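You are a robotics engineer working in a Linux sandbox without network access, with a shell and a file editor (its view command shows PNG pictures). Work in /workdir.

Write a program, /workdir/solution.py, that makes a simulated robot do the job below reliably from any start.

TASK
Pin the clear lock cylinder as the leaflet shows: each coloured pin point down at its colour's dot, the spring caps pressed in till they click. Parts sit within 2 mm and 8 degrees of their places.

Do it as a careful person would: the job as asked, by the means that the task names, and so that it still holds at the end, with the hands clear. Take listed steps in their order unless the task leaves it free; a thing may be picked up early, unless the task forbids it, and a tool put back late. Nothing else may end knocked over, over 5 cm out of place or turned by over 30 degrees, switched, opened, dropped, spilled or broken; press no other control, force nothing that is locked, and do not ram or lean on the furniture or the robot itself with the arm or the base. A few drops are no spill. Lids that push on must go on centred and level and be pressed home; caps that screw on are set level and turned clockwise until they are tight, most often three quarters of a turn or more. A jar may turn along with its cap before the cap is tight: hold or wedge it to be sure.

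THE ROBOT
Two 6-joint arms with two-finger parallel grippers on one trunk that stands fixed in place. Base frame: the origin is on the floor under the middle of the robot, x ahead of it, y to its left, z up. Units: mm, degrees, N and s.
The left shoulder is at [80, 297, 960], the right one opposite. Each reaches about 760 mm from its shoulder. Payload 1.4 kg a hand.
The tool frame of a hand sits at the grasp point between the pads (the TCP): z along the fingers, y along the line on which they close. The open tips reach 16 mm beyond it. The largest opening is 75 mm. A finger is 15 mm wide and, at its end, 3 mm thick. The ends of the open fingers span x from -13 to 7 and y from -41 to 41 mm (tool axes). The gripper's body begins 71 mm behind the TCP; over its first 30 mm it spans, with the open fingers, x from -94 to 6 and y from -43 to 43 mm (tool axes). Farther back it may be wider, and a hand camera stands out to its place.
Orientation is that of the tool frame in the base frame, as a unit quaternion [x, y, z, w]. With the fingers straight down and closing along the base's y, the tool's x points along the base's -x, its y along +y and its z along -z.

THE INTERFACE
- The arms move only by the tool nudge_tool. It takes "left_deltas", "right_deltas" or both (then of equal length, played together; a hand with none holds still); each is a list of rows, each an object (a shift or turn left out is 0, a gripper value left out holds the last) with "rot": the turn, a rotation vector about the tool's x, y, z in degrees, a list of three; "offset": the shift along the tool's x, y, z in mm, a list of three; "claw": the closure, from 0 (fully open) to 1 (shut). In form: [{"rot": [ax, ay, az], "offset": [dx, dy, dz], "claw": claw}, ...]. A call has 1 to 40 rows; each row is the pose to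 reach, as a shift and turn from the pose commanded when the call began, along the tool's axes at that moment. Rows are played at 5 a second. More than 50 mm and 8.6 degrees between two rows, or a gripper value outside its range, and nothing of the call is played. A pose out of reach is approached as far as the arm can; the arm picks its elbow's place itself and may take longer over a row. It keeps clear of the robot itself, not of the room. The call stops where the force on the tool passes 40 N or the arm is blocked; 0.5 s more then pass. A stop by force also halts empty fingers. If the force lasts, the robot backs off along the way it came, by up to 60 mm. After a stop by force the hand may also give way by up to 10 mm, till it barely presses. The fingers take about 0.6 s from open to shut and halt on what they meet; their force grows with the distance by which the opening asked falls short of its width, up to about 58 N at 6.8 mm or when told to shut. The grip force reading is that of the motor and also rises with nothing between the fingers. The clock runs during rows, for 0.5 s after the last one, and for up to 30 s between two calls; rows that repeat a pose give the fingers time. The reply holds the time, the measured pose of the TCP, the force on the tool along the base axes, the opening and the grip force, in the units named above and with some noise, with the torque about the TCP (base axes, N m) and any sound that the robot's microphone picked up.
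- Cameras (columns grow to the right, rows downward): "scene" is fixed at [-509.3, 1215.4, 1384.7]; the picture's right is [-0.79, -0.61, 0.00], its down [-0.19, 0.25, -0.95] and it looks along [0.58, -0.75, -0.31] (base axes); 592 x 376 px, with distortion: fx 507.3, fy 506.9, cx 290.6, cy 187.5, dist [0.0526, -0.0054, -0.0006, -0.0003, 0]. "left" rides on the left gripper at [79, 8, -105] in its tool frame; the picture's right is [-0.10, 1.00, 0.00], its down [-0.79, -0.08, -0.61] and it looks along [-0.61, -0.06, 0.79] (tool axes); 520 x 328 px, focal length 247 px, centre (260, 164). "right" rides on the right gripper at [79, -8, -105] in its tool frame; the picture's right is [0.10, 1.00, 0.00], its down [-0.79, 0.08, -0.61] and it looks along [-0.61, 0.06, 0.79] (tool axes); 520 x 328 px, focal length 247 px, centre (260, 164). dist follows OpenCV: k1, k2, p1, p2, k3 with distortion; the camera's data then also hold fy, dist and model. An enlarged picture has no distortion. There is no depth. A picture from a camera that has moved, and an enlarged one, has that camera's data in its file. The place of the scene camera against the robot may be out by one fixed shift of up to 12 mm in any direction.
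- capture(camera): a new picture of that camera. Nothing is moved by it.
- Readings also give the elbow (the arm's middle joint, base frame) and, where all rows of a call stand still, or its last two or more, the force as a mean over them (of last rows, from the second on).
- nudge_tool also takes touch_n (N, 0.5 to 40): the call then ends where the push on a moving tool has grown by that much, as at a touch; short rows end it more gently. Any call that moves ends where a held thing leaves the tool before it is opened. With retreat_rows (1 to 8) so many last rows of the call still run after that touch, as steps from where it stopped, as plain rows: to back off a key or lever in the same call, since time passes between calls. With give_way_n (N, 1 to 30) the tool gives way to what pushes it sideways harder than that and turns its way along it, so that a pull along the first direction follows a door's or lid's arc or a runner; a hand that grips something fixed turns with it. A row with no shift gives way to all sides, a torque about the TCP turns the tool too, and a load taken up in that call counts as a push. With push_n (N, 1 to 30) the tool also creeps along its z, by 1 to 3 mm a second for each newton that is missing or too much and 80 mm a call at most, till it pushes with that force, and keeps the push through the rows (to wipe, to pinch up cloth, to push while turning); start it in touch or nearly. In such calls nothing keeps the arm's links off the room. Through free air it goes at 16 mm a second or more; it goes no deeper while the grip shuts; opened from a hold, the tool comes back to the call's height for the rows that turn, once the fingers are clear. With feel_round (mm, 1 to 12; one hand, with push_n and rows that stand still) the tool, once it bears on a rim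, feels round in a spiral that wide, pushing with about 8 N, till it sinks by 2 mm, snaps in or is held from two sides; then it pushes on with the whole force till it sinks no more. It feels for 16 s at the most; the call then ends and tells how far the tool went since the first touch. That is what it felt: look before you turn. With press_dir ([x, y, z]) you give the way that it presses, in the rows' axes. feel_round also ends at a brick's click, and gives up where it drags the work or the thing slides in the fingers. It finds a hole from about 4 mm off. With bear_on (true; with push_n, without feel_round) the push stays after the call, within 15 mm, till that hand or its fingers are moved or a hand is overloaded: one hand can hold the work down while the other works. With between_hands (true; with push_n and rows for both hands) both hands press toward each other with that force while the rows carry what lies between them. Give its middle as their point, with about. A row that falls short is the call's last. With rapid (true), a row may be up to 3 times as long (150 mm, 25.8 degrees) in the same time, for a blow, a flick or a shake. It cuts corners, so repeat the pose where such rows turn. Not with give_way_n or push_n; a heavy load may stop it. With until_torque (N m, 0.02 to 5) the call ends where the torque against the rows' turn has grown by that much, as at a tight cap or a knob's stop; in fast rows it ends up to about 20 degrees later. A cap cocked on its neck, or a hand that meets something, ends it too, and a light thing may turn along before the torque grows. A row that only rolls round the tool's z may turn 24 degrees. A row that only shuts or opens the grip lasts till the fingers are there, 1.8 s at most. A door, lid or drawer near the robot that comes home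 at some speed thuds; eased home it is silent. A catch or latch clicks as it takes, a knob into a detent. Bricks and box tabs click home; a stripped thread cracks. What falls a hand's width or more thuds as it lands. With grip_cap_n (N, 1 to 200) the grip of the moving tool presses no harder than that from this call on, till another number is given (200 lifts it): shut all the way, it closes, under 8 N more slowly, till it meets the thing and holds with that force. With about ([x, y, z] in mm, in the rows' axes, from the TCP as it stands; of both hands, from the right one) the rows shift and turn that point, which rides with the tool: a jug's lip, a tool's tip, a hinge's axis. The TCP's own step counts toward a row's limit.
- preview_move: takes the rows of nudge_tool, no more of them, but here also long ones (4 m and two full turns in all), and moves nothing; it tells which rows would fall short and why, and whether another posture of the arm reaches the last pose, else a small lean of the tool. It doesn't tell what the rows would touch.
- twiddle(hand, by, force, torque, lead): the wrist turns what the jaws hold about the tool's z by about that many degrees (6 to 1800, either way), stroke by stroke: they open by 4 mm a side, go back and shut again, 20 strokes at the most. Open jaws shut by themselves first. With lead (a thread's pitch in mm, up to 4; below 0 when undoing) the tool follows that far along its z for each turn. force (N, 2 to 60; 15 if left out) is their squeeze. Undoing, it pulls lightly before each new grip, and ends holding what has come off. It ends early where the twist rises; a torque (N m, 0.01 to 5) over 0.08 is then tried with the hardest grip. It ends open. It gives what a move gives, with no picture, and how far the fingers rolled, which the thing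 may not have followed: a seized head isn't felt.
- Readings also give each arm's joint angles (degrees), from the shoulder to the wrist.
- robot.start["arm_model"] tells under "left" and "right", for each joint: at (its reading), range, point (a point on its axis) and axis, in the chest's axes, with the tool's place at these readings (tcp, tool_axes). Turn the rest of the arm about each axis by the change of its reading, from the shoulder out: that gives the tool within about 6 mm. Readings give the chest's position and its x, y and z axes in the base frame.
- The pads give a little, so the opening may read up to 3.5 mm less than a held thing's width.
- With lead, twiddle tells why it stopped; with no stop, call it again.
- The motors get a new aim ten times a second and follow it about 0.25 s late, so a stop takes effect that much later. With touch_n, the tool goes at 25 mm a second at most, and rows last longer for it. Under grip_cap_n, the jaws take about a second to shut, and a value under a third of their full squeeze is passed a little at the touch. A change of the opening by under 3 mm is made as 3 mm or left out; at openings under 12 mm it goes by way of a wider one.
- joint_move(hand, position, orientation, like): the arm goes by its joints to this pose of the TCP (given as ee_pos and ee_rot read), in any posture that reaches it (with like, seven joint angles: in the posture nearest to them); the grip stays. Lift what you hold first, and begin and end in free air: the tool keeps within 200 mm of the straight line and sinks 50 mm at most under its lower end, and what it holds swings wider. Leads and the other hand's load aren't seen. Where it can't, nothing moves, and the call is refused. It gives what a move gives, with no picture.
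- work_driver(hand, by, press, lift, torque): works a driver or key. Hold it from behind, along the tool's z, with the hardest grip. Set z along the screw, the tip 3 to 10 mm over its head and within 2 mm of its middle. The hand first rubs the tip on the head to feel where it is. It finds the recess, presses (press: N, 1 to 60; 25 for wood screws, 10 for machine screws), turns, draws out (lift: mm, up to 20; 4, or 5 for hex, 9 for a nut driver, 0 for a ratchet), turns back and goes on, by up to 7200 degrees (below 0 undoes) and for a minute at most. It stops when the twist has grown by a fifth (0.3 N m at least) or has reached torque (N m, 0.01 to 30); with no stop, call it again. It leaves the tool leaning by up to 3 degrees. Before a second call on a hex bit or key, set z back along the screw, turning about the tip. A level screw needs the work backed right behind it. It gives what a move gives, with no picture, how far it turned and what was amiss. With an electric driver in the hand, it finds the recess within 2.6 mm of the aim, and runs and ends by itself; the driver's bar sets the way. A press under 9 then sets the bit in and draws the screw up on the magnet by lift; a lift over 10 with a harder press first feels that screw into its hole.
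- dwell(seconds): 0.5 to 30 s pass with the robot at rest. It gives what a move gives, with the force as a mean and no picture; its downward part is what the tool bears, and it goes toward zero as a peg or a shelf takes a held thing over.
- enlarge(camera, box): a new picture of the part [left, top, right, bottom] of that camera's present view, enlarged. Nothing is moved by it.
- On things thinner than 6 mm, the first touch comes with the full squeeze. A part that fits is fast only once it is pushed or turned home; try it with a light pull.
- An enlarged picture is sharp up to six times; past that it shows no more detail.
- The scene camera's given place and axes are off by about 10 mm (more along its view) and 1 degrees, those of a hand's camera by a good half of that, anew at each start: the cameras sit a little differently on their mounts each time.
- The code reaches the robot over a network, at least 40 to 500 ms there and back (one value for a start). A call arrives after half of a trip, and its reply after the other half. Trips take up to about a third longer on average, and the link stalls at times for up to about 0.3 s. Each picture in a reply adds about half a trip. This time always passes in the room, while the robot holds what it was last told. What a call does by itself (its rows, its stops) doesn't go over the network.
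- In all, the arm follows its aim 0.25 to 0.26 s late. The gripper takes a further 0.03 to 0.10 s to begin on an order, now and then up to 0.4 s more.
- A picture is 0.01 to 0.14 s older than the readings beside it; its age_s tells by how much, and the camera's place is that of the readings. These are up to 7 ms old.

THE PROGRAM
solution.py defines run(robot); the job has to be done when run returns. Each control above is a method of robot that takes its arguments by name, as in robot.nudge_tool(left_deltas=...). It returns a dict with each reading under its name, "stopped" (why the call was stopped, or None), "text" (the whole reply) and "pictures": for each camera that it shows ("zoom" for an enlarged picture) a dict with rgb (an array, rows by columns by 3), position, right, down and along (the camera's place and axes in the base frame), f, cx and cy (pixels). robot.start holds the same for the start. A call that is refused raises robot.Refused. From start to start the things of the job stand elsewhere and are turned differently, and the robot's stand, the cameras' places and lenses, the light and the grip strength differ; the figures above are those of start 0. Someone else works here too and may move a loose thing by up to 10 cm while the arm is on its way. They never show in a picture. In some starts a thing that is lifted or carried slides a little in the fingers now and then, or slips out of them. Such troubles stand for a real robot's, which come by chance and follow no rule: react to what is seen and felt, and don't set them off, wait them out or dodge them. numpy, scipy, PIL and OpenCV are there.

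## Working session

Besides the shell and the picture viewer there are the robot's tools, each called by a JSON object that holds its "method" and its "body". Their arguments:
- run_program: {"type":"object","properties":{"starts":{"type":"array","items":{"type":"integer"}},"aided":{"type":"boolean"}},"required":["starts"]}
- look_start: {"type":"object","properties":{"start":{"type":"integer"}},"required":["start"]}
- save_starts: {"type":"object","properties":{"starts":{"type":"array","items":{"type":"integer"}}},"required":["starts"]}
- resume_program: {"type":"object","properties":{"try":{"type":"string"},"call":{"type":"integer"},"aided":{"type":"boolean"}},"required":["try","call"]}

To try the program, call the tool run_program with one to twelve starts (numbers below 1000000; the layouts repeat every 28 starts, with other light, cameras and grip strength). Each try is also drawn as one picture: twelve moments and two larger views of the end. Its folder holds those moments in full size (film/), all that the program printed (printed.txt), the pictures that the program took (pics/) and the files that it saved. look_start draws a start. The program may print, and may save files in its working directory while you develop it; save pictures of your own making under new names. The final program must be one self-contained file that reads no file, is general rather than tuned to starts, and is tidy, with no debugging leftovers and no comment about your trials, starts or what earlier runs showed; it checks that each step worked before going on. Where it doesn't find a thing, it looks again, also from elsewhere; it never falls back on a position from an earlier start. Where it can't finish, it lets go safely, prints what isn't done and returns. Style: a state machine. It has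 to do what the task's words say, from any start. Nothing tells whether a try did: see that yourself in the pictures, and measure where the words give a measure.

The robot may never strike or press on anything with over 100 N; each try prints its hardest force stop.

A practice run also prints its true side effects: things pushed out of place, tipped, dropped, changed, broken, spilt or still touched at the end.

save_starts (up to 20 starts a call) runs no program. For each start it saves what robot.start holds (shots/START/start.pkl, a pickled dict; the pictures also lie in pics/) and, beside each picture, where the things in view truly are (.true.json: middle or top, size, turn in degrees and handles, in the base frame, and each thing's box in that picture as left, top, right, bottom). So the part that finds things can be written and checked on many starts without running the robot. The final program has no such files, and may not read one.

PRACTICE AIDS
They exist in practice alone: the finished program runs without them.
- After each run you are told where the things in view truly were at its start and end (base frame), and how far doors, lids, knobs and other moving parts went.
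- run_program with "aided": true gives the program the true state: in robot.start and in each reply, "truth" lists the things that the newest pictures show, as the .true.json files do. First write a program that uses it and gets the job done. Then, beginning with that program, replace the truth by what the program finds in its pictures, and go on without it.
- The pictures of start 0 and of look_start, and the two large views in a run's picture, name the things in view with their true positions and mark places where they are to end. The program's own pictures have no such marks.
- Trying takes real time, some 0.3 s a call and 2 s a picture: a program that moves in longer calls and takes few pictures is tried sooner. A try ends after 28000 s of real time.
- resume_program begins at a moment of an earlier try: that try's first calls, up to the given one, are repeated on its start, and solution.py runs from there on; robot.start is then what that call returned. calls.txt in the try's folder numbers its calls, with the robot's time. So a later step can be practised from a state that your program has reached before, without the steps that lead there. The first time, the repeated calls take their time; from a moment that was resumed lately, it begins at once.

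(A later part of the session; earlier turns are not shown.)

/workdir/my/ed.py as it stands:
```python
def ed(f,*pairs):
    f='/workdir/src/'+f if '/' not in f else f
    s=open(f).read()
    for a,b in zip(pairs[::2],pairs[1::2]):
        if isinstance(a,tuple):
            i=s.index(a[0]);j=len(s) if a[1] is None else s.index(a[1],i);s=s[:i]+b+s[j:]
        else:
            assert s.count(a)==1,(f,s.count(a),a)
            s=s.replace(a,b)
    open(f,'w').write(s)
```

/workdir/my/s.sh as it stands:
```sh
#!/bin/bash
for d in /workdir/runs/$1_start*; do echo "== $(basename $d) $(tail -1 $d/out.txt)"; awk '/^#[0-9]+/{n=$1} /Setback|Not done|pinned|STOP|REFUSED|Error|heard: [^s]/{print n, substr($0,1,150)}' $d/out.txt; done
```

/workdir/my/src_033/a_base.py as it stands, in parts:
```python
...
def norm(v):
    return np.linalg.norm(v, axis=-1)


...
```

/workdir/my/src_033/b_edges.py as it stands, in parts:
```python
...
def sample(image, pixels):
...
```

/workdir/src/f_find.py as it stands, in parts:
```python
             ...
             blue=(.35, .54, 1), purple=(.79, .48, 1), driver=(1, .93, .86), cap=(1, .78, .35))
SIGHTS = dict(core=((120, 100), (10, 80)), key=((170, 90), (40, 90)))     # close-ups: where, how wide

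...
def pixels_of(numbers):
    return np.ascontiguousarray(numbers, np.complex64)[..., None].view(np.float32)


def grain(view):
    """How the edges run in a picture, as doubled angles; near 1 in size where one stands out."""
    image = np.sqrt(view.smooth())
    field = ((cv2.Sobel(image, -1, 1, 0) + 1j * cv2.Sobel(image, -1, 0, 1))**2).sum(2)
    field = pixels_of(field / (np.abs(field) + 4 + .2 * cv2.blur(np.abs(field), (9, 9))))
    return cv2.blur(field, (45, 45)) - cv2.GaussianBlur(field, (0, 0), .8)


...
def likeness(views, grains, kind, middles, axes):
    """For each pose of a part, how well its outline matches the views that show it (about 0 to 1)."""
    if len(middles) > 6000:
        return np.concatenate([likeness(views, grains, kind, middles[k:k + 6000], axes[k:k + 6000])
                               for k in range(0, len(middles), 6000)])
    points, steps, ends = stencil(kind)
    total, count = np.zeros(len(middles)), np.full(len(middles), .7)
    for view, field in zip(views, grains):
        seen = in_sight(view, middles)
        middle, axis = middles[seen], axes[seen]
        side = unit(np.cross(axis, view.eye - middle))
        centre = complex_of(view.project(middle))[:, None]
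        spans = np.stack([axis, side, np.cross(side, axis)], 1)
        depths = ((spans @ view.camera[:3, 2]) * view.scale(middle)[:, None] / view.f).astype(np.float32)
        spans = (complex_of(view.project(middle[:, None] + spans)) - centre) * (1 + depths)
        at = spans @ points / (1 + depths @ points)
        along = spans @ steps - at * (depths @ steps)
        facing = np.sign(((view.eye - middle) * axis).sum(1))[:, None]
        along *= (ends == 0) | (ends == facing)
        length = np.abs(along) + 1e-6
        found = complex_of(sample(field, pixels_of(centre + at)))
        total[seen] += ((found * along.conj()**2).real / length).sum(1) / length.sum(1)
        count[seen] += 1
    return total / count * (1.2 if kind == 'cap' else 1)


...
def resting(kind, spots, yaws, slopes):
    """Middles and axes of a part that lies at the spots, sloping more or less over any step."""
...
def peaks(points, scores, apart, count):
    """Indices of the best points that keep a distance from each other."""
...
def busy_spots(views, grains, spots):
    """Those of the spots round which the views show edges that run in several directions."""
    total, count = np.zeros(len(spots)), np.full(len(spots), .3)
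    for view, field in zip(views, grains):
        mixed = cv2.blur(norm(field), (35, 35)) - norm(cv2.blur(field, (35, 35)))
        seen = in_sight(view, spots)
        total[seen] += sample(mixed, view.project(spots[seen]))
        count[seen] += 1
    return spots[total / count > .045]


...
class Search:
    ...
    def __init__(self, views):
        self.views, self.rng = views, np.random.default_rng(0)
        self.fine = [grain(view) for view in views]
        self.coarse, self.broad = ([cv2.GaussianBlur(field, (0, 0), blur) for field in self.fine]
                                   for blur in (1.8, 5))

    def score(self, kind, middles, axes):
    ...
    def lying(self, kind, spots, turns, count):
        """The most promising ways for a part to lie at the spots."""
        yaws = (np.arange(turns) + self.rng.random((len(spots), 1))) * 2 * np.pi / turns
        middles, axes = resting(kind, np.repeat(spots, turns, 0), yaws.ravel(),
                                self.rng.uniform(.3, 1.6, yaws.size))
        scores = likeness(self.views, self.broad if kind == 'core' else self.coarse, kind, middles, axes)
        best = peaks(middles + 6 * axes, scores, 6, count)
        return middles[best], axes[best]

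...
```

{"method": "run_program", "body": {"starts": [33,35,36,37,39,43,44,45,48,51,52,55]}}

```text
start 33: the program did not end by itself; ended at 174 s after 150 calls; force stops 0; side effects: none; picture: runs/035_start33/film.png
truly, at the start (base frame, mm): cylinder core middle [481.0, -244.0, 777.0], turned 125.0 degrees; giant key middle [582.0, -181.0, 780.0], turned -90.0 degrees; green key pin middle [343.0, 168.0, 763.0], turned -137.0 degrees; driver pin middle [479.0, 350.0, 746.0], turned -180.0 degrees; purple key pin middle [464.0, 172.0, 768.0], turned 35.0 degrees; driver pin middle [487.0, 254.0, 761.0], turned 81.0 degrees; orange key pin middle [440.0, 295.0, 765.0], turned -90.0 degrees; driver pin middle [529.0, 162.0, 761.0], turned -46.0 degrees; red key pin middle [382.0, 295.0, 760.0], turned -90.0 degrees; driver pin middle [633.0, 284.0, 761.0], turned 2.0 degrees; yellow key pin middle [332.0, 202.0, 751.0], turned 97.0 degrees; driver pin middle [546.0, 201.0, 761.0], turned -80.0 degrees; blue key pin middle [444.0, 221.0, 766.0], turned -65.0 degrees; driver pin middle [583.0, 185.0, 761.0], turned -90.0 degrees; spring cap middle [399.0, 149.0, 758.0], turned 87.0 degrees; spring cap middle [378.0, 76.0, 771.0], turned -90.0 degrees
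truly, at the end (base frame, mm): cylinder core middle [481.0, -244.0, 777.0], turned 125.0 degrees; giant key middle [582.0, -181.0, 780.0], turned -90.0 degrees; green key pin middle [343.0, 168.0, 763.0], turned -137.0 degrees; driver pin middle [479.0, 350.0, 746.0], turned -180.0 degrees; purple key pin middle [464.0, 172.0, 768.0], turned 35.0 degrees; driver pin middle [487.0, 254.0, 761.0], turned 81.0 degrees; orange key pin middle [440.0, 295.0, 765.0], turned -90.0 degrees; driver pin middle [529.0, 162.0, 761.0], turned -46.0 degrees; red key pin middle [382.0, 295.0, 760.0], turned -90.0 degrees; driver pin middle [633.0, 284.0, 761.0], turned 2.0 degrees; yellow key pin middle [332.0, 202.0, 751.0], turned 97.0 degrees; driver pin middle [546.0, 201.0, 761.0], turned -80.0 degrees; blue key pin middle [444.0, 221.0, 766.0], turned -65.0 degrees; driver pin middle [583.0, 185.0, 761.0], turned -90.0 degrees; spring cap middle [399.0, 149.0, 758.0], turned 87.0 degrees; spring cap middle [378.0, 76.0, 771.0], turned -90.0 degrees

start 35: the program ran to its end; ended at 1451 s after 658 calls; force stops 0; side effects: none; picture: runs/035_start35/film.png
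truly, at the start (base frame, mm): cylinder core middle [484.0, -411.0, 775.0], turned -92.0 degrees; giant key middle [582.0, -331.0, 780.0], turned -90.0 degrees; green key pin middle [360.0, 44.0, 763.0], turned -87.0 degrees; driver pin middle [532.0, 166.0, 761.0], turned 107.0 degrees; purple key pin middle [492.0, 38.0, 768.0], turned 37.0 degrees; driver pin middle [530.0, 71.0, 761.0], turned -130.0 degrees; orange key pin middle [469.0, 159.0, 765.0], turned 53.0 degrees; driver pin middle [525.0, 35.0, 761.0], turned -90.0 degrees; red key pin middle [425.0, 216.0, 750.0], turned 111.0 degrees; driver pin middle [599.0, 241.0, 750.0], turned 62.0 degrees; yellow key pin middle [382.0, 90.0, 762.0], turned -90.0 degrees; driver pin middle [606.0, 110.0, 761.0], turned -55.0 degrees; blue key pin middle [498.0, 80.0, 766.0], turned 137.0 degrees; driver pin middle [562.0, 51.0, 761.0], turned 83.0 degrees; spring cap middle [368.0, 1.0, 758.0], turned 4.0 degrees; spring cap middle [355.0, -81.0, 758.0], turned 8.0 degrees
truly, at the end (base frame, mm): cylinder core middle [495.0, -118.0, 798.0], turned -90.0 degrees; giant key middle [494.0, -151.0, 793.0], turned -90.0 degrees; driver pin middle [495.0, -101.0, 833.0], turned 81.0 degrees; driver pin middle [495.0, -137.0, 833.0], turned -149.0 degrees; orange key pin middle [495.0, -101.0, 809.0], turned 23.0 degrees; driver pin middle [495.0, -154.0, 833.0], turned -110.0 degrees; red key pin middle [494.0, -119.0, 813.0], turned 72.0 degrees; yellow key pin middle [495.0, -136.0, 812.0], turned -119.0 degrees; driver pin middle [495.0, -83.0, 833.0], turned -75.0 degrees; driver pin middle [495.0, -118.0, 833.0], turned 79.0 degrees; spring cap middle [495.0, -65.0, 863.0], turned 135.0 degrees; spring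 cap middle [495.0, -83.0, 863.0], turned 107.0 degrees; spring cap middle [495.0, -119.0, 863.0], turned -99.0 degrees; spring cap middle [495.0, -137.0, 863.0], turned -81.0 degrees; spring cap middle [495.0, -155.0, 863.0], turned 160.0 degrees; spring cap middle [495.0, -101.0, 863.0], turned -78.0 degrees

start 36: the program ran to its end; ended at 1345 s after 633 calls; force stops 0; side effects: none; picture: runs/035_start36/film.png
truly, at the start (base frame, mm): cylinder core middle [514.0, -345.0, 777.0], turned 73.0 degrees; giant key middle [582.0, -281.0, 780.0], turned -90.0 degrees; green key pin middle [349.0, 35.0, 763.0], turned 52.0 degrees; driver pin middle [506.0, 190.0, 761.0], turned 109.0 degrees; purple key pin middle [477.0, 106.0, 768.0], turned -77.0 degrees; driver pin middle [496.0, 152.0, 761.0], turned -147.0 degrees; orange key pin middle [432.0, 262.0, 754.0], turned -12.0 degrees; driver pin middle [521.0, 66.0, 761.0], turned -32.0 degrees; red key pin middle [386.0, 214.0, 760.0], turned -163.0 degrees; driver pin middle [584.0, 262.0, 750.0], turned 99.0 degrees; yellow key pin middle [412.0, 157.0, 762.0], turned -179.0 degrees; driver pin middle [562.0, 124.0, 761.0], turned -20.0 degrees; blue key pin middle [440.0, 140.0, 766.0], turned -90.0 degrees; driver pin middle [631.0, 93.0, 761.0], turned 168.0 degrees; spring cap middle [378.0, 18.0, 771.0], turned -90.0 degrees; spring cap middle [308.0, -65.0, 747.0], turned 44.0 degrees
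truly, at the end (base frame, mm): cylinder core middle [495.0, -68.0, 798.0], turned -90.0 degrees; giant key middle [494.0, -100.0, 793.0], turned -90.0 degrees; green key pin middle [495.0, -14.0, 810.0], turned 51.0 degrees; driver pin middle [495.0, -68.0, 833.0], turned 72.0 degrees; purple key pin middle [495.0, -32.0, 806.0], turned -82.0 degrees; driver pin middle [495.0, -51.0, 833.0], turned -160.0 degrees; orange key pin middle [494.0, -51.0, 809.0], turned -47.0 degrees; driver pin middle [495.0, -105.0, 833.0], turned -46.0 degrees; red key pin middle [495.0, -68.0, 813.0], turned -139.0 degrees; driver pin middle [495.0, -15.0, 833.0], turned 78.0 degrees; yellow key pin middle [496.0, -86.0, 812.0], turned 165.0 degrees; driver pin middle [496.0, -86.0, 833.0], turned -45.0 degrees; blue key pin middle [495.0, -104.0, 807.0], turned -102.0 degrees; driver pin middle [495.0, -33.0, 833.0], turned 152.0 degrees; spring cap middle [495.0, -15.0, 863.0], turned -104.0 degrees; spring cap middle [495.0, -69.0, 863.0], turned -76.0 degrees

start 37: the program did not end by itself; ended at 201 s after 105 calls; force stops 0; side effects: none; picture: runs/035_start37/film.png
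truly, at the start (base frame, mm): cylinder core middle [395.0, -204.0, 780.0], turned -90.0 degrees; giant key middle [582.0, -181.0, 780.0], turned -90.0 degrees; green key pin middle [411.0, 199.0, 763.0], turned 64.0 degrees; driver pin middle [533.0, 346.0, 750.0], turned 56.0 degrees; purple key pin middle [476.0, 163.0, 768.0], turned 41.0 degrees; driver pin middle [498.0, 250.0, 761.0], turned -150.0 degrees; orange key pin middle [472.0, 352.0, 754.0], turned -44.0 degrees; driver pin middle [506.0, 193.0, 761.0], turned 167.0 degrees; red key pin middle [380.0, 387.0, 750.0], turned 137.0 degrees; driver pin middle [563.0, 318.0, 761.0], turned 37.0 degrees; yellow key pin middle [341.0, 260.0, 762.0], turned -176.0 degrees; driver pin middle [583.0, 240.0, 761.0], turned -90.0 degrees; blue key pin middle [468.0, 222.0, 766.0], turned 74.0 degrees; driver pin middle [623.0, 204.0, 761.0], turned 177.0 degrees; spring cap middle [330.0, 122.0, 754.0], turned -178.0 degrees; spring cap middle [343.0, 93.0, 757.0], turned 139.0 degrees
truly, at the end (base frame, mm): cylinder core middle [395.0, -204.0, 780.0], turned -90.0 degrees; giant key middle [582.0, -181.0, 780.0], turned -90.0 degrees; green key pin middle [411.0, 199.0, 763.0], turned 64.0 degrees; driver pin middle [533.0, 346.0, 750.0], turned 56.0 degrees; purple key pin middle [476.0, 163.0, 768.0], turned 41.0 degrees; driver pin middle [498.0, 250.0, 761.0], turned -150.0 degrees; orange key pin middle [472.0, 352.0, 754.0], turned -44.0 degrees; driver pin middle [506.0, 193.0, 761.0], turned 167.0 degrees; red key pin middle [380.0, 387.0, 750.0], turned 137.0 degrees; driver pin middle [563.0, 318.0, 761.0], turned 37.0 degrees; yellow key pin middle [341.0, 260.0, 762.0], turned -176.0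 degrees; driver pin middle [583.0, 240.0, 761.0], turned -90.0 degrees; blue key pin middle [468.0, 222.0, 766.0], turned 74.0 degrees; driver pin middle [623.0, 204.0, 761.0], turned 177.0 degrees; spring cap middle [330.0, 122.0, 754.0], turned -178.0 degrees; spring cap middle [343.0, 93.0, 757.0], turned 139.0 degrees

start 39: the program ran to its end; ended at 1829 s after 878 calls; force stops 0; side effects: none; picture: runs/035_start39/film.png
truly, at the start (base frame, mm): cylinder core middle [445.0, -304.0, 780.0], turned -90.0 degrees; giant key middle [632.0, -281.0, 780.0], turned -90.0 degrees; green key pin middle [373.0, 71.0, 746.0], turned -88.0 degrees; driver pin middle [563.0, 230.0, 761.0], turned -146.0 degrees; purple key pin middle [529.0, 93.0, 768.0], turned -150.0 degrees; driver pin middle [595.0, 138.0, 761.0], turned 44.0 degrees; orange key pin middle [455.0, 249.0, 754.0], turned 146.0 degrees; driver pin middle [557.0, 104.0, 761.0], turned -90.0 degrees; red key pin middle [432.0, 195.0, 760.0], turned -90.0 degrees; driver pin middle [676.0, 260.0, 750.0], turned 93.0 degrees; yellow key pin middle [378.0, 142.0, 746.0], turned 92.0 degrees; driver pin middle [651.0, 155.0, 761.0], turned -125.0 degrees; blue key pin middle [510.0, 152.0, 766.0], turned 92.0 degrees; driver pin middle [653.0, 44.0, 761.0], turned 179.0 degrees; spring cap middle [428.0, 18.0, 771.0], turned -90.0 degrees; spring cap middle [428.0, -24.0, 771.0], turned -90.0 degrees
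truly, at the end (base frame, mm): cylinder core middle [545.0, -68.0, 798.0], turned -90.0 degrees; giant key middle [544.0, -100.0, 793.0], turned -90.0 degrees; green key pin middle [545.0, -15.0, 810.0], turned 75.0 degrees; driver pin middle [544.0, -33.0, 833.0], turned -163.0 degrees; purple key pin middle [545.0, -32.0, 806.0], turned -160.0 degrees; driver pin middle [545.0, -68.0, 833.0], turned 17.0 degrees; orange key pin middle [545.0, -50.0, 809.0], turned 133.0 degrees; driver pin middle [545.0, -50.0, 833.0], turned -94.0 degrees; red key pin middle [545.0, -68.0, 813.0], turned -105.0 degrees; driver pin middle [544.0, -14.0, 833.0], turned 68.0 degrees; yellow key pin middle [544.0, -87.0, 812.0], turned -37.0 degrees; driver pin middle [544.0, -105.0, 833.0], turned -151.0 degrees; blue key pin middle [545.0, -104.0, 807.0], turned 63.0 degrees; driver pin middle [544.0, -87.0, 833.0], turned 168.0 degrees; spring cap middle [545.0, -14.0, 863.0], turned -130.0 degrees; spring cap middle [545.0, -32.0, 863.0], turned -102.0 degrees

start 43: the program ran to its end; ended at 1629 s after 756 calls; force stops 0; side effects: none; picture: runs/035_start43/film.png
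truly, at the start (base frame, mm): cylinder core middle [495.0, -304.0, 780.0], turned -90.0 degrees; giant key middle [682.0, -281.0, 780.0], turned -90.0 degrees; green key pin middle [507.0, 99.0, 763.0], turned 44.0 degrees; driver pin middle [573.0, 197.0, 761.0], turned 145.0 degrees; purple key pin middle [540.0, 85.0, 768.0], turned -90.0 degrees; driver pin middle [597.0, 156.0, 761.0], turned -179.0 degrees; orange key pin middle [555.0, 251.0, 754.0], turned -170.0 degrees; red key pin middle [506.0, 256.0, 750.0], turned 53.0 degrees; driver pin middle [729.0, 177.0, 761.0], turned -150.0 degrees; yellow key pin middle [433.0, 143.0, 751.0], turned 30.0 degrees; driver pin middle [683.0, 140.0, 761.0], turned -90.0 degrees; blue key pin middle [521.0, 148.0, 766.0], turned -17.0 degrees; driver pin middle [664.0, 47.0, 761.0], turned -15.0 degrees; spring cap middle [436.0, 23.0, 754.0], turned 172.0 degrees; spring cap middle [478.0, -24.0, 771.0], turned -90.0 degrees; spring cap middle [415.0, -51.0, 747.0], turned 173.0 degrees
truly, at the end (base frame, mm): cylinder core middle [595.0, -68.0, 798.0], turned -90.0 degrees; giant key middle [595.0, -100.0, 793.0], turned -90.0 degrees; driver pin middle [595.0, -15.0, 833.0], turned 128.0 degrees; purple key pin middle [595.0, -32.0, 806.0], turned -106.0 degrees; driver pin middle [594.0, -51.0, 833.0], turned 162.0 degrees; orange key pin middle [595.0, -50.0, 809.0], turned 167.0 degrees; driver pin middle [595.0, -32.0, 833.0], turned 165.0 degrees; red key pin middle [595.0, -69.0, 813.0], turned 37.0 degrees; driver pin middle [595.0, -68.0, 833.0], turned -179.0 degrees; yellow key pin middle [595.0, -86.0, 812.0], turned -14.0 degrees; driver pin middle [594.0, -104.0, 833.0], turned -119.0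 degrees; blue key pin middle [594.0, -104.0, 807.0], turned -45.0 degrees; driver pin middle [595.0, -87.0, 833.0], turned -15.0 degrees; spring cap middle [595.0, -32.0, 863.0], turned 162.0 degrees; spring cap middle [595.0, -14.0, 863.0], turned -80.0 degrees; spring cap middle [595.0, -50.0, 863.0], turned -45.0 degrees

start 44: the program ran to its end; ended at 1345 s after 744 calls; force stops 0; side effects: none; picture: runs/035_start44/film.png
truly, at the start (base frame, mm): cylinder core middle [452.0, -327.0, 777.0], turned -170.0 degrees; giant key middle [582.0, -231.0, 780.0], turned -90.0 degrees; green key pin middle [380.0, 100.0, 763.0], turned -111.0 degrees; driver pin middle [498.0, 305.0, 746.0], turned -180.0 degrees; purple key pin middle [460.0, 123.0, 768.0], turned 69.0 degrees; driver pin middle [495.0, 196.0, 761.0], turned -37.0 degrees; orange key pin middle [450.0, 272.0, 765.0], turned -92.0 degrees; driver pin middle [551.0, 134.0, 761.0], turned -97.0 degrees; red key pin middle [424.0, 310.0, 750.0], turned 140.0 degrees; driver pin middle [618.0, 308.0, 746.0], turned -180.0 degrees; yellow key pin middle [342.0, 208.0, 762.0], turned -163.0 degrees; driver pin middle [626.0, 155.0, 761.0], turned -66.0 degrees; blue key pin middle [463.0, 209.0, 766.0], turned 174.0 degrees; driver pin middle [622.0, 123.0, 761.0], turned -125.0 degrees; spring cap middle [354.0, 59.0, 758.0], turned 29.0 degrees; spring cap middle [378.0, 26.0, 771.0], turned -90.0 degrees
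truly, at the end (base frame, mm): cylinder core middle [494.0, -18.0, 798.0], turned -90.0 degrees; giant key middle [494.0, -50.0, 793.0], turned -90.0 degrees; green key pin middle [495.0, 35.0, 810.0], turned -78.0 degrees; driver pin middle [494.0, -54.0, 833.0], turned -6.0 degrees; purple key pin middle [495.0, 18.0, 806.0], turned 5.0 degrees; driver pin middle [494.0, 36.0, 833.0], turned -53.0 degrees; orange key pin middle [494.0, 0.0, 809.0], turned -135.0 degrees; driver pin middle [494.0, 0.0, 833.0], turned -105.0 degrees; red key pin middle [494.0, -18.0, 813.0], turned 99.0 degrees; driver pin middle [494.0, -36.0, 833.0], turned 6.0 degrees; yellow key pin middle [494.0, -36.0, 812.0], turned 178.0 degrees; driver pin middle [494.0, 18.0, 833.0], turned -90.0 degrees; blue key pin middle [494.0, -53.0, 807.0], turned 135.0 degrees; driver pin middle [495.0, -18.0, 833.0], turned -136.0 degrees; spring cap middle [494.0, 0.0, 863.0], turned 165.0 degrees; spring cap middle [494.0, 18.0, 863.0], turned -106.0 degrees

start 45: the program ran to its end; ended at 1328 s after 674 calls; force stops 0; side effects: none; picture: runs/035_start45/film.png
truly, at the start (base frame, mm): cylinder core middle [488.0, -244.0, 777.0], turned 58.0 degrees; giant key middle [582.0, -181.0, 780.0], turned -90.0 degrees; green key pin middle [392.0, 148.0, 763.0], turned 75.0 degrees; driver pin middle [521.0, 370.0, 750.0], turned -91.0 degrees; purple key pin middle [440.0, 185.0, 768.0], turned -90.0 degrees; driver pin middle [492.0, 230.0, 761.0], turned 167.0 degrees; orange key pin middle [459.0, 362.0, 754.0], turned -45.0 degrees; driver pin middle [488.0, 163.0, 761.0], turned -102.0 degrees; red key pin middle [389.0, 352.0, 750.0], turned 46.0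 degrees; driver pin middle [562.0, 267.0, 761.0], turned 153.0 degrees; yellow key pin middle [348.0, 202.0, 762.0], turned -55.0 degrees; driver pin middle [625.0, 232.0, 761.0], turned -117.0 degrees; blue key pin middle [440.0, 240.0, 766.0], turned -90.0 degrees; driver pin middle [564.0, 152.0, 761.0], turned 44.0 degrees; spring cap middle [378.0, 118.0, 771.0], turned -90.0 degrees; spring cap middle [378.0, 76.0, 771.0], turned -90.0 degrees
truly, at the end (base frame, mm): cylinder core middle [495.0, 31.0, 798.0], turned -90.0 degrees; giant key middle [495.0, -1.0, 793.0], turned -90.0 degrees; driver pin middle [495.0, 86.0, 833.0], turned -121.0 degrees; purple key pin middle [495.0, 67.0, 806.0], turned -102.0 degrees; driver pin middle [495.0, 49.0, 833.0], turned 152.0 degrees; orange key pin middle [496.0, 49.0, 809.0], turned -46.0 degrees; driver pin middle [495.0, 67.0, 833.0], turned -100.0 degrees; red key pin middle [494.0, 32.0, 813.0], turned -45.0 degrees; driver pin middle [495.0, -4.0, 833.0], turned 123.0 degrees; yellow key pin middle [495.0, 14.0, 812.0], turned -75.0 degrees; driver pin middle [496.0, 13.0, 833.0], turned -121.0 degrees; blue key pin middle [495.0, -5.0, 807.0], turned -105.0 degrees; driver pin middle [494.0, 32.0, 833.0], turned 13.0 degrees; spring cap middle [495.0, 67.0, 863.0], turned -89.0 degrees; spring cap middle [495.0, 85.0, 863.0], turned -48.0 degrees; spring cap middle [495.0, 49.0, 863.0], turned -50.0 degrees

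start 48: the program ran to its end; ended at 1663 s after 803 calls; force stops 0; side effects: none; picture: runs/035_start48/film.png
truly, at the start (base frame, mm): cylinder core middle [495.0, -304.0, 780.0], turned -90.0 degrees; giant key middle [682.0, -281.0, 780.0], turned -90.0 degrees; green key pin middle [442.0, 73.0, 763.0], turned 161.0 degrees; driver pin middle [578.0, 166.0, 761.0], turned -173.0 degrees; purple key pin middle [540.0, 85.0, 768.0], turned -90.0 degrees; driver pin middle [591.0, 135.0, 757.0], turned -92.0 degrees; orange key pin middle [538.0, 287.0, 754.0], turned 27.0 degrees; driver pin middle [593.0, 100.0, 761.0], turned 133.0 degrees; red key pin middle [476.0, 271.0, 750.0], turned 102.0 degrees; driver pin middle [632.0, 161.0, 761.0], turned 92.0 degrees; yellow key pin middle [444.0, 135.0, 762.0], turned -165.0 degrees; driver pin middle [683.0, 140.0, 761.0], turned -90.0 degrees; blue key pin middle [540.0, 140.0, 766.0], turned -90.0 degrees; driver pin middle [673.0, 112.0, 761.0], turned -103.0 degrees; spring cap middle [431.0, 3.0, 747.0], turned 160.0 degrees; spring cap middle [478.0, -24.0, 771.0], turned -90.0 degrees
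truly, at the end (base frame, mm): cylinder core middle [594.0, -68.0, 798.0], turned -90.0 degrees; giant key middle [594.0, -100.0, 793.0], turned -90.0 degrees; green key pin middle [594.0, -14.0, 810.0], turned 165.0 degrees; driver pin middle [595.0, -14.0, 833.0], turned 174.0 degrees; purple key pin middle [594.0, -32.0, 806.0], turned -108.0 degrees; driver pin middle [594.0, -104.0, 833.0], turned 8.0 degrees; orange key pin middle [594.0, -50.0, 809.0], turned -5.0 degrees; driver pin middle [594.0, -87.0, 833.0], turned 179.0 degrees; red key pin middle [595.0, -68.0, 813.0], turned 74.0 degrees; driver pin middle [594.0, -50.0, 833.0], turned 70.0 degrees; yellow key pin middle [595.0, -86.0, 812.0], turned -162.0 degrees; driver pin middle [595.0, -68.0, 833.0], turned -107.0 degrees; blue key pin middle [594.0, -104.0, 807.0], turned -105.0 degrees; driver pin middle [595.0, -32.0, 833.0], turned -102.0 degrees; spring cap middle [595.0, -14.0, 863.0], turned 159.0 degrees; spring cap middle [595.0, -32.0, 863.0], turned -78.0 degrees

start 51: the program did not end by itself; ended at 177 s after 117 calls; force stops 0; side effects: none; picture: runs/035_start51/film.png
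truly, at the start (base frame, mm): cylinder core middle [495.0, -204.0, 780.0], turned -90.0 degrees; giant key middle [682.0, -181.0, 780.0], turned -90.0 degrees; green key pin middle [482.0, 185.0, 763.0], turned -90.0 degrees; driver pin middle [621.0, 356.0, 750.0], turned 50.0 degrees; purple key pin middle [521.0, 179.0, 768.0], turned -178.0 degrees; driver pin middle [588.0, 257.0, 761.0], turned 8.0 degrees; orange key pin middle [506.0, 382.0, 754.0], turned -69.0 degrees; driver pin middle [625.0, 185.0, 761.0], turned -90.0 degrees; red key pin middle [490.0, 315.0, 760.0], turned 153.0 degrees; driver pin middle [719.0, 349.0, 750.0], turned 103.0 degrees; yellow key pin middle [432.0, 217.0, 751.0], turned -68.0 degrees; driver pin middle [690.0, 258.0, 761.0], turned -49.0 degrees; blue key pin middle [540.0, 240.0, 766.0], turned -90.0 degrees; driver pin middle [683.0, 185.0, 761.0], turned -90.0 degrees; spring cap middle [492.0, 141.0, 758.0], turned 18.0 degrees; spring cap middle [478.0, 76.0, 771.0], turned -90.0 degrees
truly, at the end (base frame, mm): cylinder core middle [495.0, -204.0, 780.0], turned -90.0 degrees; giant key middle [682.0, -181.0, 780.0], turned -90.0 degrees; green key pin middle [482.0, 185.0, 763.0], turned -90.0 degrees; driver pin middle [621.0, 356.0, 750.0], turned 50.0 degrees; purple key pin middle [521.0, 179.0, 768.0], turned -178.0 degrees; driver pin middle [588.0, 257.0, 761.0], turned 8.0 degrees; orange key pin middle [506.0, 382.0, 754.0], turned -69.0 degrees; driver pin middle [625.0, 185.0, 761.0], turned -90.0 degrees; red key pin middle [490.0, 315.0, 760.0], turned 153.0 degrees; driver pin middle [719.0, 349.0, 750.0], turned 103.0 degrees; yellow key pin middle [432.0, 217.0, 751.0], turned -68.0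 degrees; driver pin middle [690.0, 258.0, 761.0], turned -49.0 degrees; blue key pin middle [540.0, 240.0, 766.0], turned -90.0 degrees; driver pin middle [683.0, 185.0, 761.0], turned -90.0 degrees; spring cap middle [492.0, 141.0, 758.0], turned 18.0 degrees; spring cap middle [478.0, 76.0, 771.0], turned -90.0 degrees

start 52: the program ran to its end; ended at 1543 s after 735 calls; force stops 0; side effects: none; picture: runs/035_start52/film.png
truly, at the start (base frame, mm): cylinder core middle [515.0, -329.0, 777.0], turned 10.0 degrees; giant key middle [632.0, -231.0, 780.0], turned -90.0 degrees; green key pin middle [436.0, 117.0, 763.0], turned -54.0 degrees; driver pin middle [580.0, 266.0, 761.0], turned -22.0 degrees; purple key pin middle [488.0, 113.0, 768.0], turned -32.0 degrees; driver pin middle [575.0, 190.0, 761.0], turned -90.0 degrees; orange key pin middle [526.0, 318.0, 754.0], turned 168.0 degrees; driver pin middle [549.0, 133.0, 761.0], turned 74.0 degrees; red key pin middle [460.0, 301.0, 750.0], turned -87.0 degrees; driver pin middle [647.0, 302.0, 746.0], turned -5.0 degrees; yellow key pin middle [416.0, 170.0, 762.0], turned 73.0 degrees; driver pin middle [662.0, 193.0, 761.0], turned -84.0 degrees; blue key pin middle [516.0, 178.0, 766.0], turned 39.0 degrees; driver pin middle [599.0, 100.0, 761.0], turned 174.0 degrees; spring cap middle [428.0, 68.0, 771.0], turned -90.0 degrees; spring cap middle [378.0, 47.0, 753.0], turned 149.0 degrees
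truly, at the end (base frame, mm): cylinder core middle [545.0, -18.0, 798.0], turned -90.0 degrees; giant key middle [545.0, -50.0, 793.0], turned -90.0 degrees; green key pin middle [545.0, 36.0, 810.0], turned -50.0 degrees; driver pin middle [545.0, 35.0, 833.0], turned -52.0 degrees; purple key pin middle [544.0, 18.0, 806.0], turned -49.0 degrees; driver pin middle [545.0, -36.0, 833.0], turned -102.0 degrees; orange key pin middle [545.0, 0.0, 809.0], turned 135.0 degrees; driver pin middle [545.0, 18.0, 833.0], turned 69.0 degrees; red key pin middle [545.0, -18.0, 813.0], turned -84.0 degrees; driver pin middle [545.0, -54.0, 833.0], turned -139.0 degrees; yellow key pin middle [545.0, -36.0, 812.0], turned 111.0 degrees; driver pin middle [546.0, -1.0, 833.0], turned -107.0 degrees; blue key pin middle [544.0, -54.0, 807.0], turned 14.0 degrees; driver pin middle [545.0, -19.0, 833.0], turned 167.0 degrees; spring cap middle [545.0, 36.0, 863.0], turned -42.0 degrees; spring cap middle [545.0, 18.0, 863.0], turned 131.0 degrees

start 55: the program ran to its end; ended at 1510 s after 729 calls; force stops 0; side effects: none; picture: runs/035_start55/film.png
truly, at the start (base frame, mm): cylinder core middle [473.0, -247.0, 775.0], turned -170.0 degrees; giant key middle [682.0, -231.0, 780.0], turned -90.0 degrees; green key pin middle [504.0, 136.0, 763.0], turned -126.0 degrees; driver pin middle [656.0, 344.0, 750.0], turned -86.0 degrees; purple key pin middle [546.0, 170.0, 762.0], turned 53.0 degrees; driver pin middle [651.0, 172.0, 761.0], turned -108.0 degrees; orange key pin middle [548.0, 272.0, 765.0], turned -130.0 degrees; driver pin middle [596.0, 135.0, 761.0], turned 50.0 degrees; red key pin middle [482.0, 245.0, 760.0], turned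 -90.0 degrees; driver pin middle [694.0, 289.0, 761.0], turned -162.0 degrees; yellow key pin middle [441.0, 221.0, 762.0], turned -133.0 degrees; driver pin middle [719.0, 190.0, 761.0], turned -65.0 degrees; blue key pin middle [560.0, 201.0, 766.0], turned -41.0 degrees; driver pin middle [677.0, 117.0, 761.0], turned -171.0 degrees; spring cap middle [451.0, 62.0, 758.0], turned 30.0 degrees; spring cap middle [478.0, 26.0, 771.0], turned -90.0 degrees
truly, at the end (base frame, mm): cylinder core middle [595.0, -18.0, 798.0], turned -90.0 degrees; giant key middle [595.0, -50.0, 793.0], turned -90.0 degrees; green key pin middle [594.0, 35.0, 810.0], turned -134.0 degrees; driver pin middle [595.0, 35.0, 833.0], turned -115.0 degrees; purple key pin middle [594.0, 18.0, 806.0], turned -43.0 degrees; driver pin middle [594.0, 0.0, 833.0], turned -130.0 degrees; orange key pin middle [594.0, 0.0, 809.0], turned -165.0 degrees; driver pin middle [594.0, -55.0, 833.0], turned 163.0 degrees; red key pin middle [594.0, -18.0, 813.0], turned -109.0 degrees; driver pin middle [595.0, -19.0, 833.0], turned 167.0 degrees; yellow key pin middle [595.0, -36.0, 812.0], turned 162.0 degrees; driver pin middle [595.0, 17.0, 833.0], turned -82.0 degrees; blue key pin middle [595.0, -55.0, 807.0], turned -104.0 degrees; driver pin middle [594.0, -37.0, 833.0], turned 161.0 degrees; spring cap middle [595.0, 36.0, 863.0], turned 138.0 degrees; spring cap middle [595.0, 18.0, 863.0], turned -77.0 degrees
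```

```bash
cd /workdir; my/s.sh 035; for k in 33 37 51; do echo; tail -3 runs/035_start$k/out.txt | cut -c1-200; cat runs/035_start$k/printed.txt | tail -5; tail -2 runs/035_start$k/calls.txt | cut -c1-200; done; free -m; dmesg 2>/dev/null | tail -8; cat /sys/fs/cgroup/memory.events 2>/dev/null
```

```text
== 035_start33 #150   loc right OK 0.89 [-0.9  0.  -0.3] lock [ 0. -0.  0.]
== 035_start35 calls 658 real 2173 cpu 201
#657 The cylinder is pinned.
== 035_start36 calls 633 real 1992 cpu 142
#232 Setback: the left hand cannot reach
#632 The cylinder is pinned.
== 035_start37 #105   loc right OK 0.92 [-0.8 -0.6 -0.3] lock [ 0.   0.1 -0.1]
== 035_start39 calls 878 real 2567 cpu 249
#116 #116 STOP stopped in row 9 (right hand): the held thing left the tool; the commanded pose is now the measured one []
#116 Setback: the cap slipped out of the fingers
#289 Setback: the key lies otherwise than was thought
#294 Setback: the key is not where it was seen
#445 Setback: the yellow lies otherwise than was thought
#767 #767 STOP stopped in row 6 (right hand): the held thing left the tool; the commanded pose is now the measured one []
#767 Setback: the cap slipped out of the fingers
#877 The cylinder is pinned.
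== 035_start43 calls 756 real 2255 cpu 140
#492 Setback: the driver is not where it was seen
#755 The cylinder is pinned.
== 035_start44 calls 744 real 2049 cpu 229
#561 #561 STOP stopped in row 6 (left hand): the held thing left the tool; the commanded pose is now the measured one []
#561 Setback: the cap slipped out of the fingers
#743 The cylinder is pinned.
== 035_start45 calls 674 real 2051 cpu 157
#673 The cylinder is pinned.
== 035_start48 calls 803 real 2379 cpu 241
#314 Setback: the driver is not where it was seen
#475 Setback: the driver lies otherwise than was thought
#490 Setback: the fingers missed the driver
#494 Setback: the driver lies otherwise than was thought
#560 Setback: a cap did not click
#573 Setback: a cap did not click
#705 Setback: a cap did not click
#802 The cylinder is pinned.
== 035_start51 #117   loc right OK 0.86 [-0.1 -0.2 -0.7] lock [ 0.  -0.1 -0.1]
== 035_start52 calls 735 real 2228 cpu 173
#734 The cylinder is pinned.
== 035_start55 calls 729 real 2363 cpu 166
#283 Setback: the purple lies otherwise than was thought
#379 Setback: the driver is not where it was seen
#653 Setback: a cap did not click
#681 Setback: the cap cannot be put in place as it is held
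#728 The cylinder is pinned.

#128   loc right OK 0.78 [ 0.3  0.2 -0.3] lock [ 0.1 -0.1  0. ]
#144   loc right OK 0.81 [ 0.1 -0.2 -0.2] lock [ 0.1 -0.1 -0. ]
#150   loc right OK 0.89 [-0.9  0.  -0.3] lock [ 0. -0.  0.]
149 174.1 s enlarge
150 174.2 s enlarge

#95   loc right OK 0.81 [-1.   0.3 -1.1] lock [-0.1 -0.1 -0.1]
#100   loc right OK 0.85 [ 0.2  0.3 -0. ] lock [ 0.   0.1 -0.1]
#105   loc right OK 0.92 [-0.8 -0.6 -0.3] lock [ 0.   0.1 -0.1]
104 199.9 s enlarge
105 200.5 s enlarge

#106   loc right OK 0.86 [-0.7  0.4  0.1] lock [ 0.1  0.1 -0.1]
#112   loc right OK 0.8 [-0.3 -0.   0.8] lock [ 0.1  0.1 -0.1]
#117   loc right OK 0.86 [-0.1 -0.2 -0.7] lock [ 0.  -0.1 -0.1]
116 176.2 s enlarge
117 176.5 s enlarge
               total        used        free      shared  buff/cache   available
Mem:            3984         383        2764          13        1085        3601
Swap:              0           0           0
```

```bash
cd /workdir && export OMP_NUM_THREADS=1 OPENBLAS_NUM_THREADS=1 && cat > my/t.py <<'EOF'
exec(open('/workdir/my/ed.py').read())
ed('f_find.py',
'''as doubled angles; near 1 in size where one stands out."""''','''as doubled angles; near CRISP in size where one stands out."""''',
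"    return cv2.blur(field, (45, 45)) - cv2.GaussianBlur(field, (0, 0), .8)",
"    return (CRISP * (cv2.blur(field, (45, 45)) - cv2.GaussianBlur(field, (0, 0), .8))).astype(np.int16)",
"SIGHTS = dict(","CRISP = 10000\nSIGHTS = dict(",
"""    if len(middles) > 6000:
        return np.concatenate([likeness(views, grains, kind, middles[k:k + 6000], axes[k:k + 6000])
                               for k in range(0, len(middles), 6000)])
""","""    if len(middles) > 2000:
        return np.concatenate([likeness(views, grains, kind, middles[k:k + 2000], axes[k:k + 2000])
                               for k in range(0, len(middles), 2000)])
""",
"sample(field, pixels_of(centre + at)))","sample(field, pixels_of(centre + at))) / CRISP",
"""        mixed = cv2.blur(norm(field)""","""        field = field / np.float32(CRISP)
        mixed = cv2.blur(norm(field)""",
"""        self.coarse, self.broad = ([cv2.GaussianBlur(field, (0, 0), blur) for field in self.fine]
                                   for blur in (1.8, 5))
""","""        self.coarse = [cv2.GaussianBlur(field, (0, 0), 1.8) for field in self.fine]
""",
("        yaws = (np.arange(turns) + self.rng.random","        best = peaks(middles + 6 * axes, scores, 6, count)"),
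"""        grains = [cv2.GaussianBlur(field, (0, 0), 5) for field in self.fine] if kind == 'core' else self.coarse
        tried = []
        for some in np.array_split(spots, 1 + len(spots) * turns // 20000):
            yaws = (np.arange(turns) + self.rng.random((len(some), 1))) * 2 * np.pi / turns
            poses = resting(kind, np.repeat(some, turns, 0), yaws.ravel(), self.rng.uniform(.3, 1.6, yaws.size))
            scores = likeness(self.views, grains, kind, *poses)
            tried.append([values[np.argsort(-scores)[:4000]] for values in (*poses, scores)])
        middles, axes, scores = map(np.concatenate, zip(*tried))
""")
EOF
python3 my/t.py; python3 my/mem.py 035_start35 & python3 my/mem.py 035_start55 > my/o1.txt; wait; cat my/o1.txt
```

```text
import peak 82 now 82 0s
views 11 peak 117 now 118 1s
vantages peak 119 now 119 1s
fitcam peak 145 now 122 1s
fields peak 187 now 187 2s
cand peak 279 now 186 36s
20 [('cap', np.float64(0.31)), ('red', np.float64(0.49)), ('yellow', np.float64(0.51)), ('green', np.float64(0.5)), ('orange', np.float64(0.54)), ('blue', np.float64(0.54)), ('purple', np.float64(0.51)), ('core', np.float64(0.25))]
refit peak 279 now 186 47s
plan peak 279 now 186 47s
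import peak 82 now 83 0s
views 11 peak 118 now 118 1s
vantages peak 119 now 119 1s
fitcam peak 145 now 122 1s
fields peak 187 now 187 1s
cand peak 281 now 188 42s
20 [('cap', np.float64(0.51)), ('red', np.float64(0.46)), ('yellow', np.float64(0.46)), ('green', np.float64(0.5)), ('orange', np.float64(0.49)), ('blue', np.float64(0.52)), ('purple', np.float64(0.5)), ('core', np.float64(0.45))]
refit peak 281 now 188 51s
plan peak 281 now 188 51s
```

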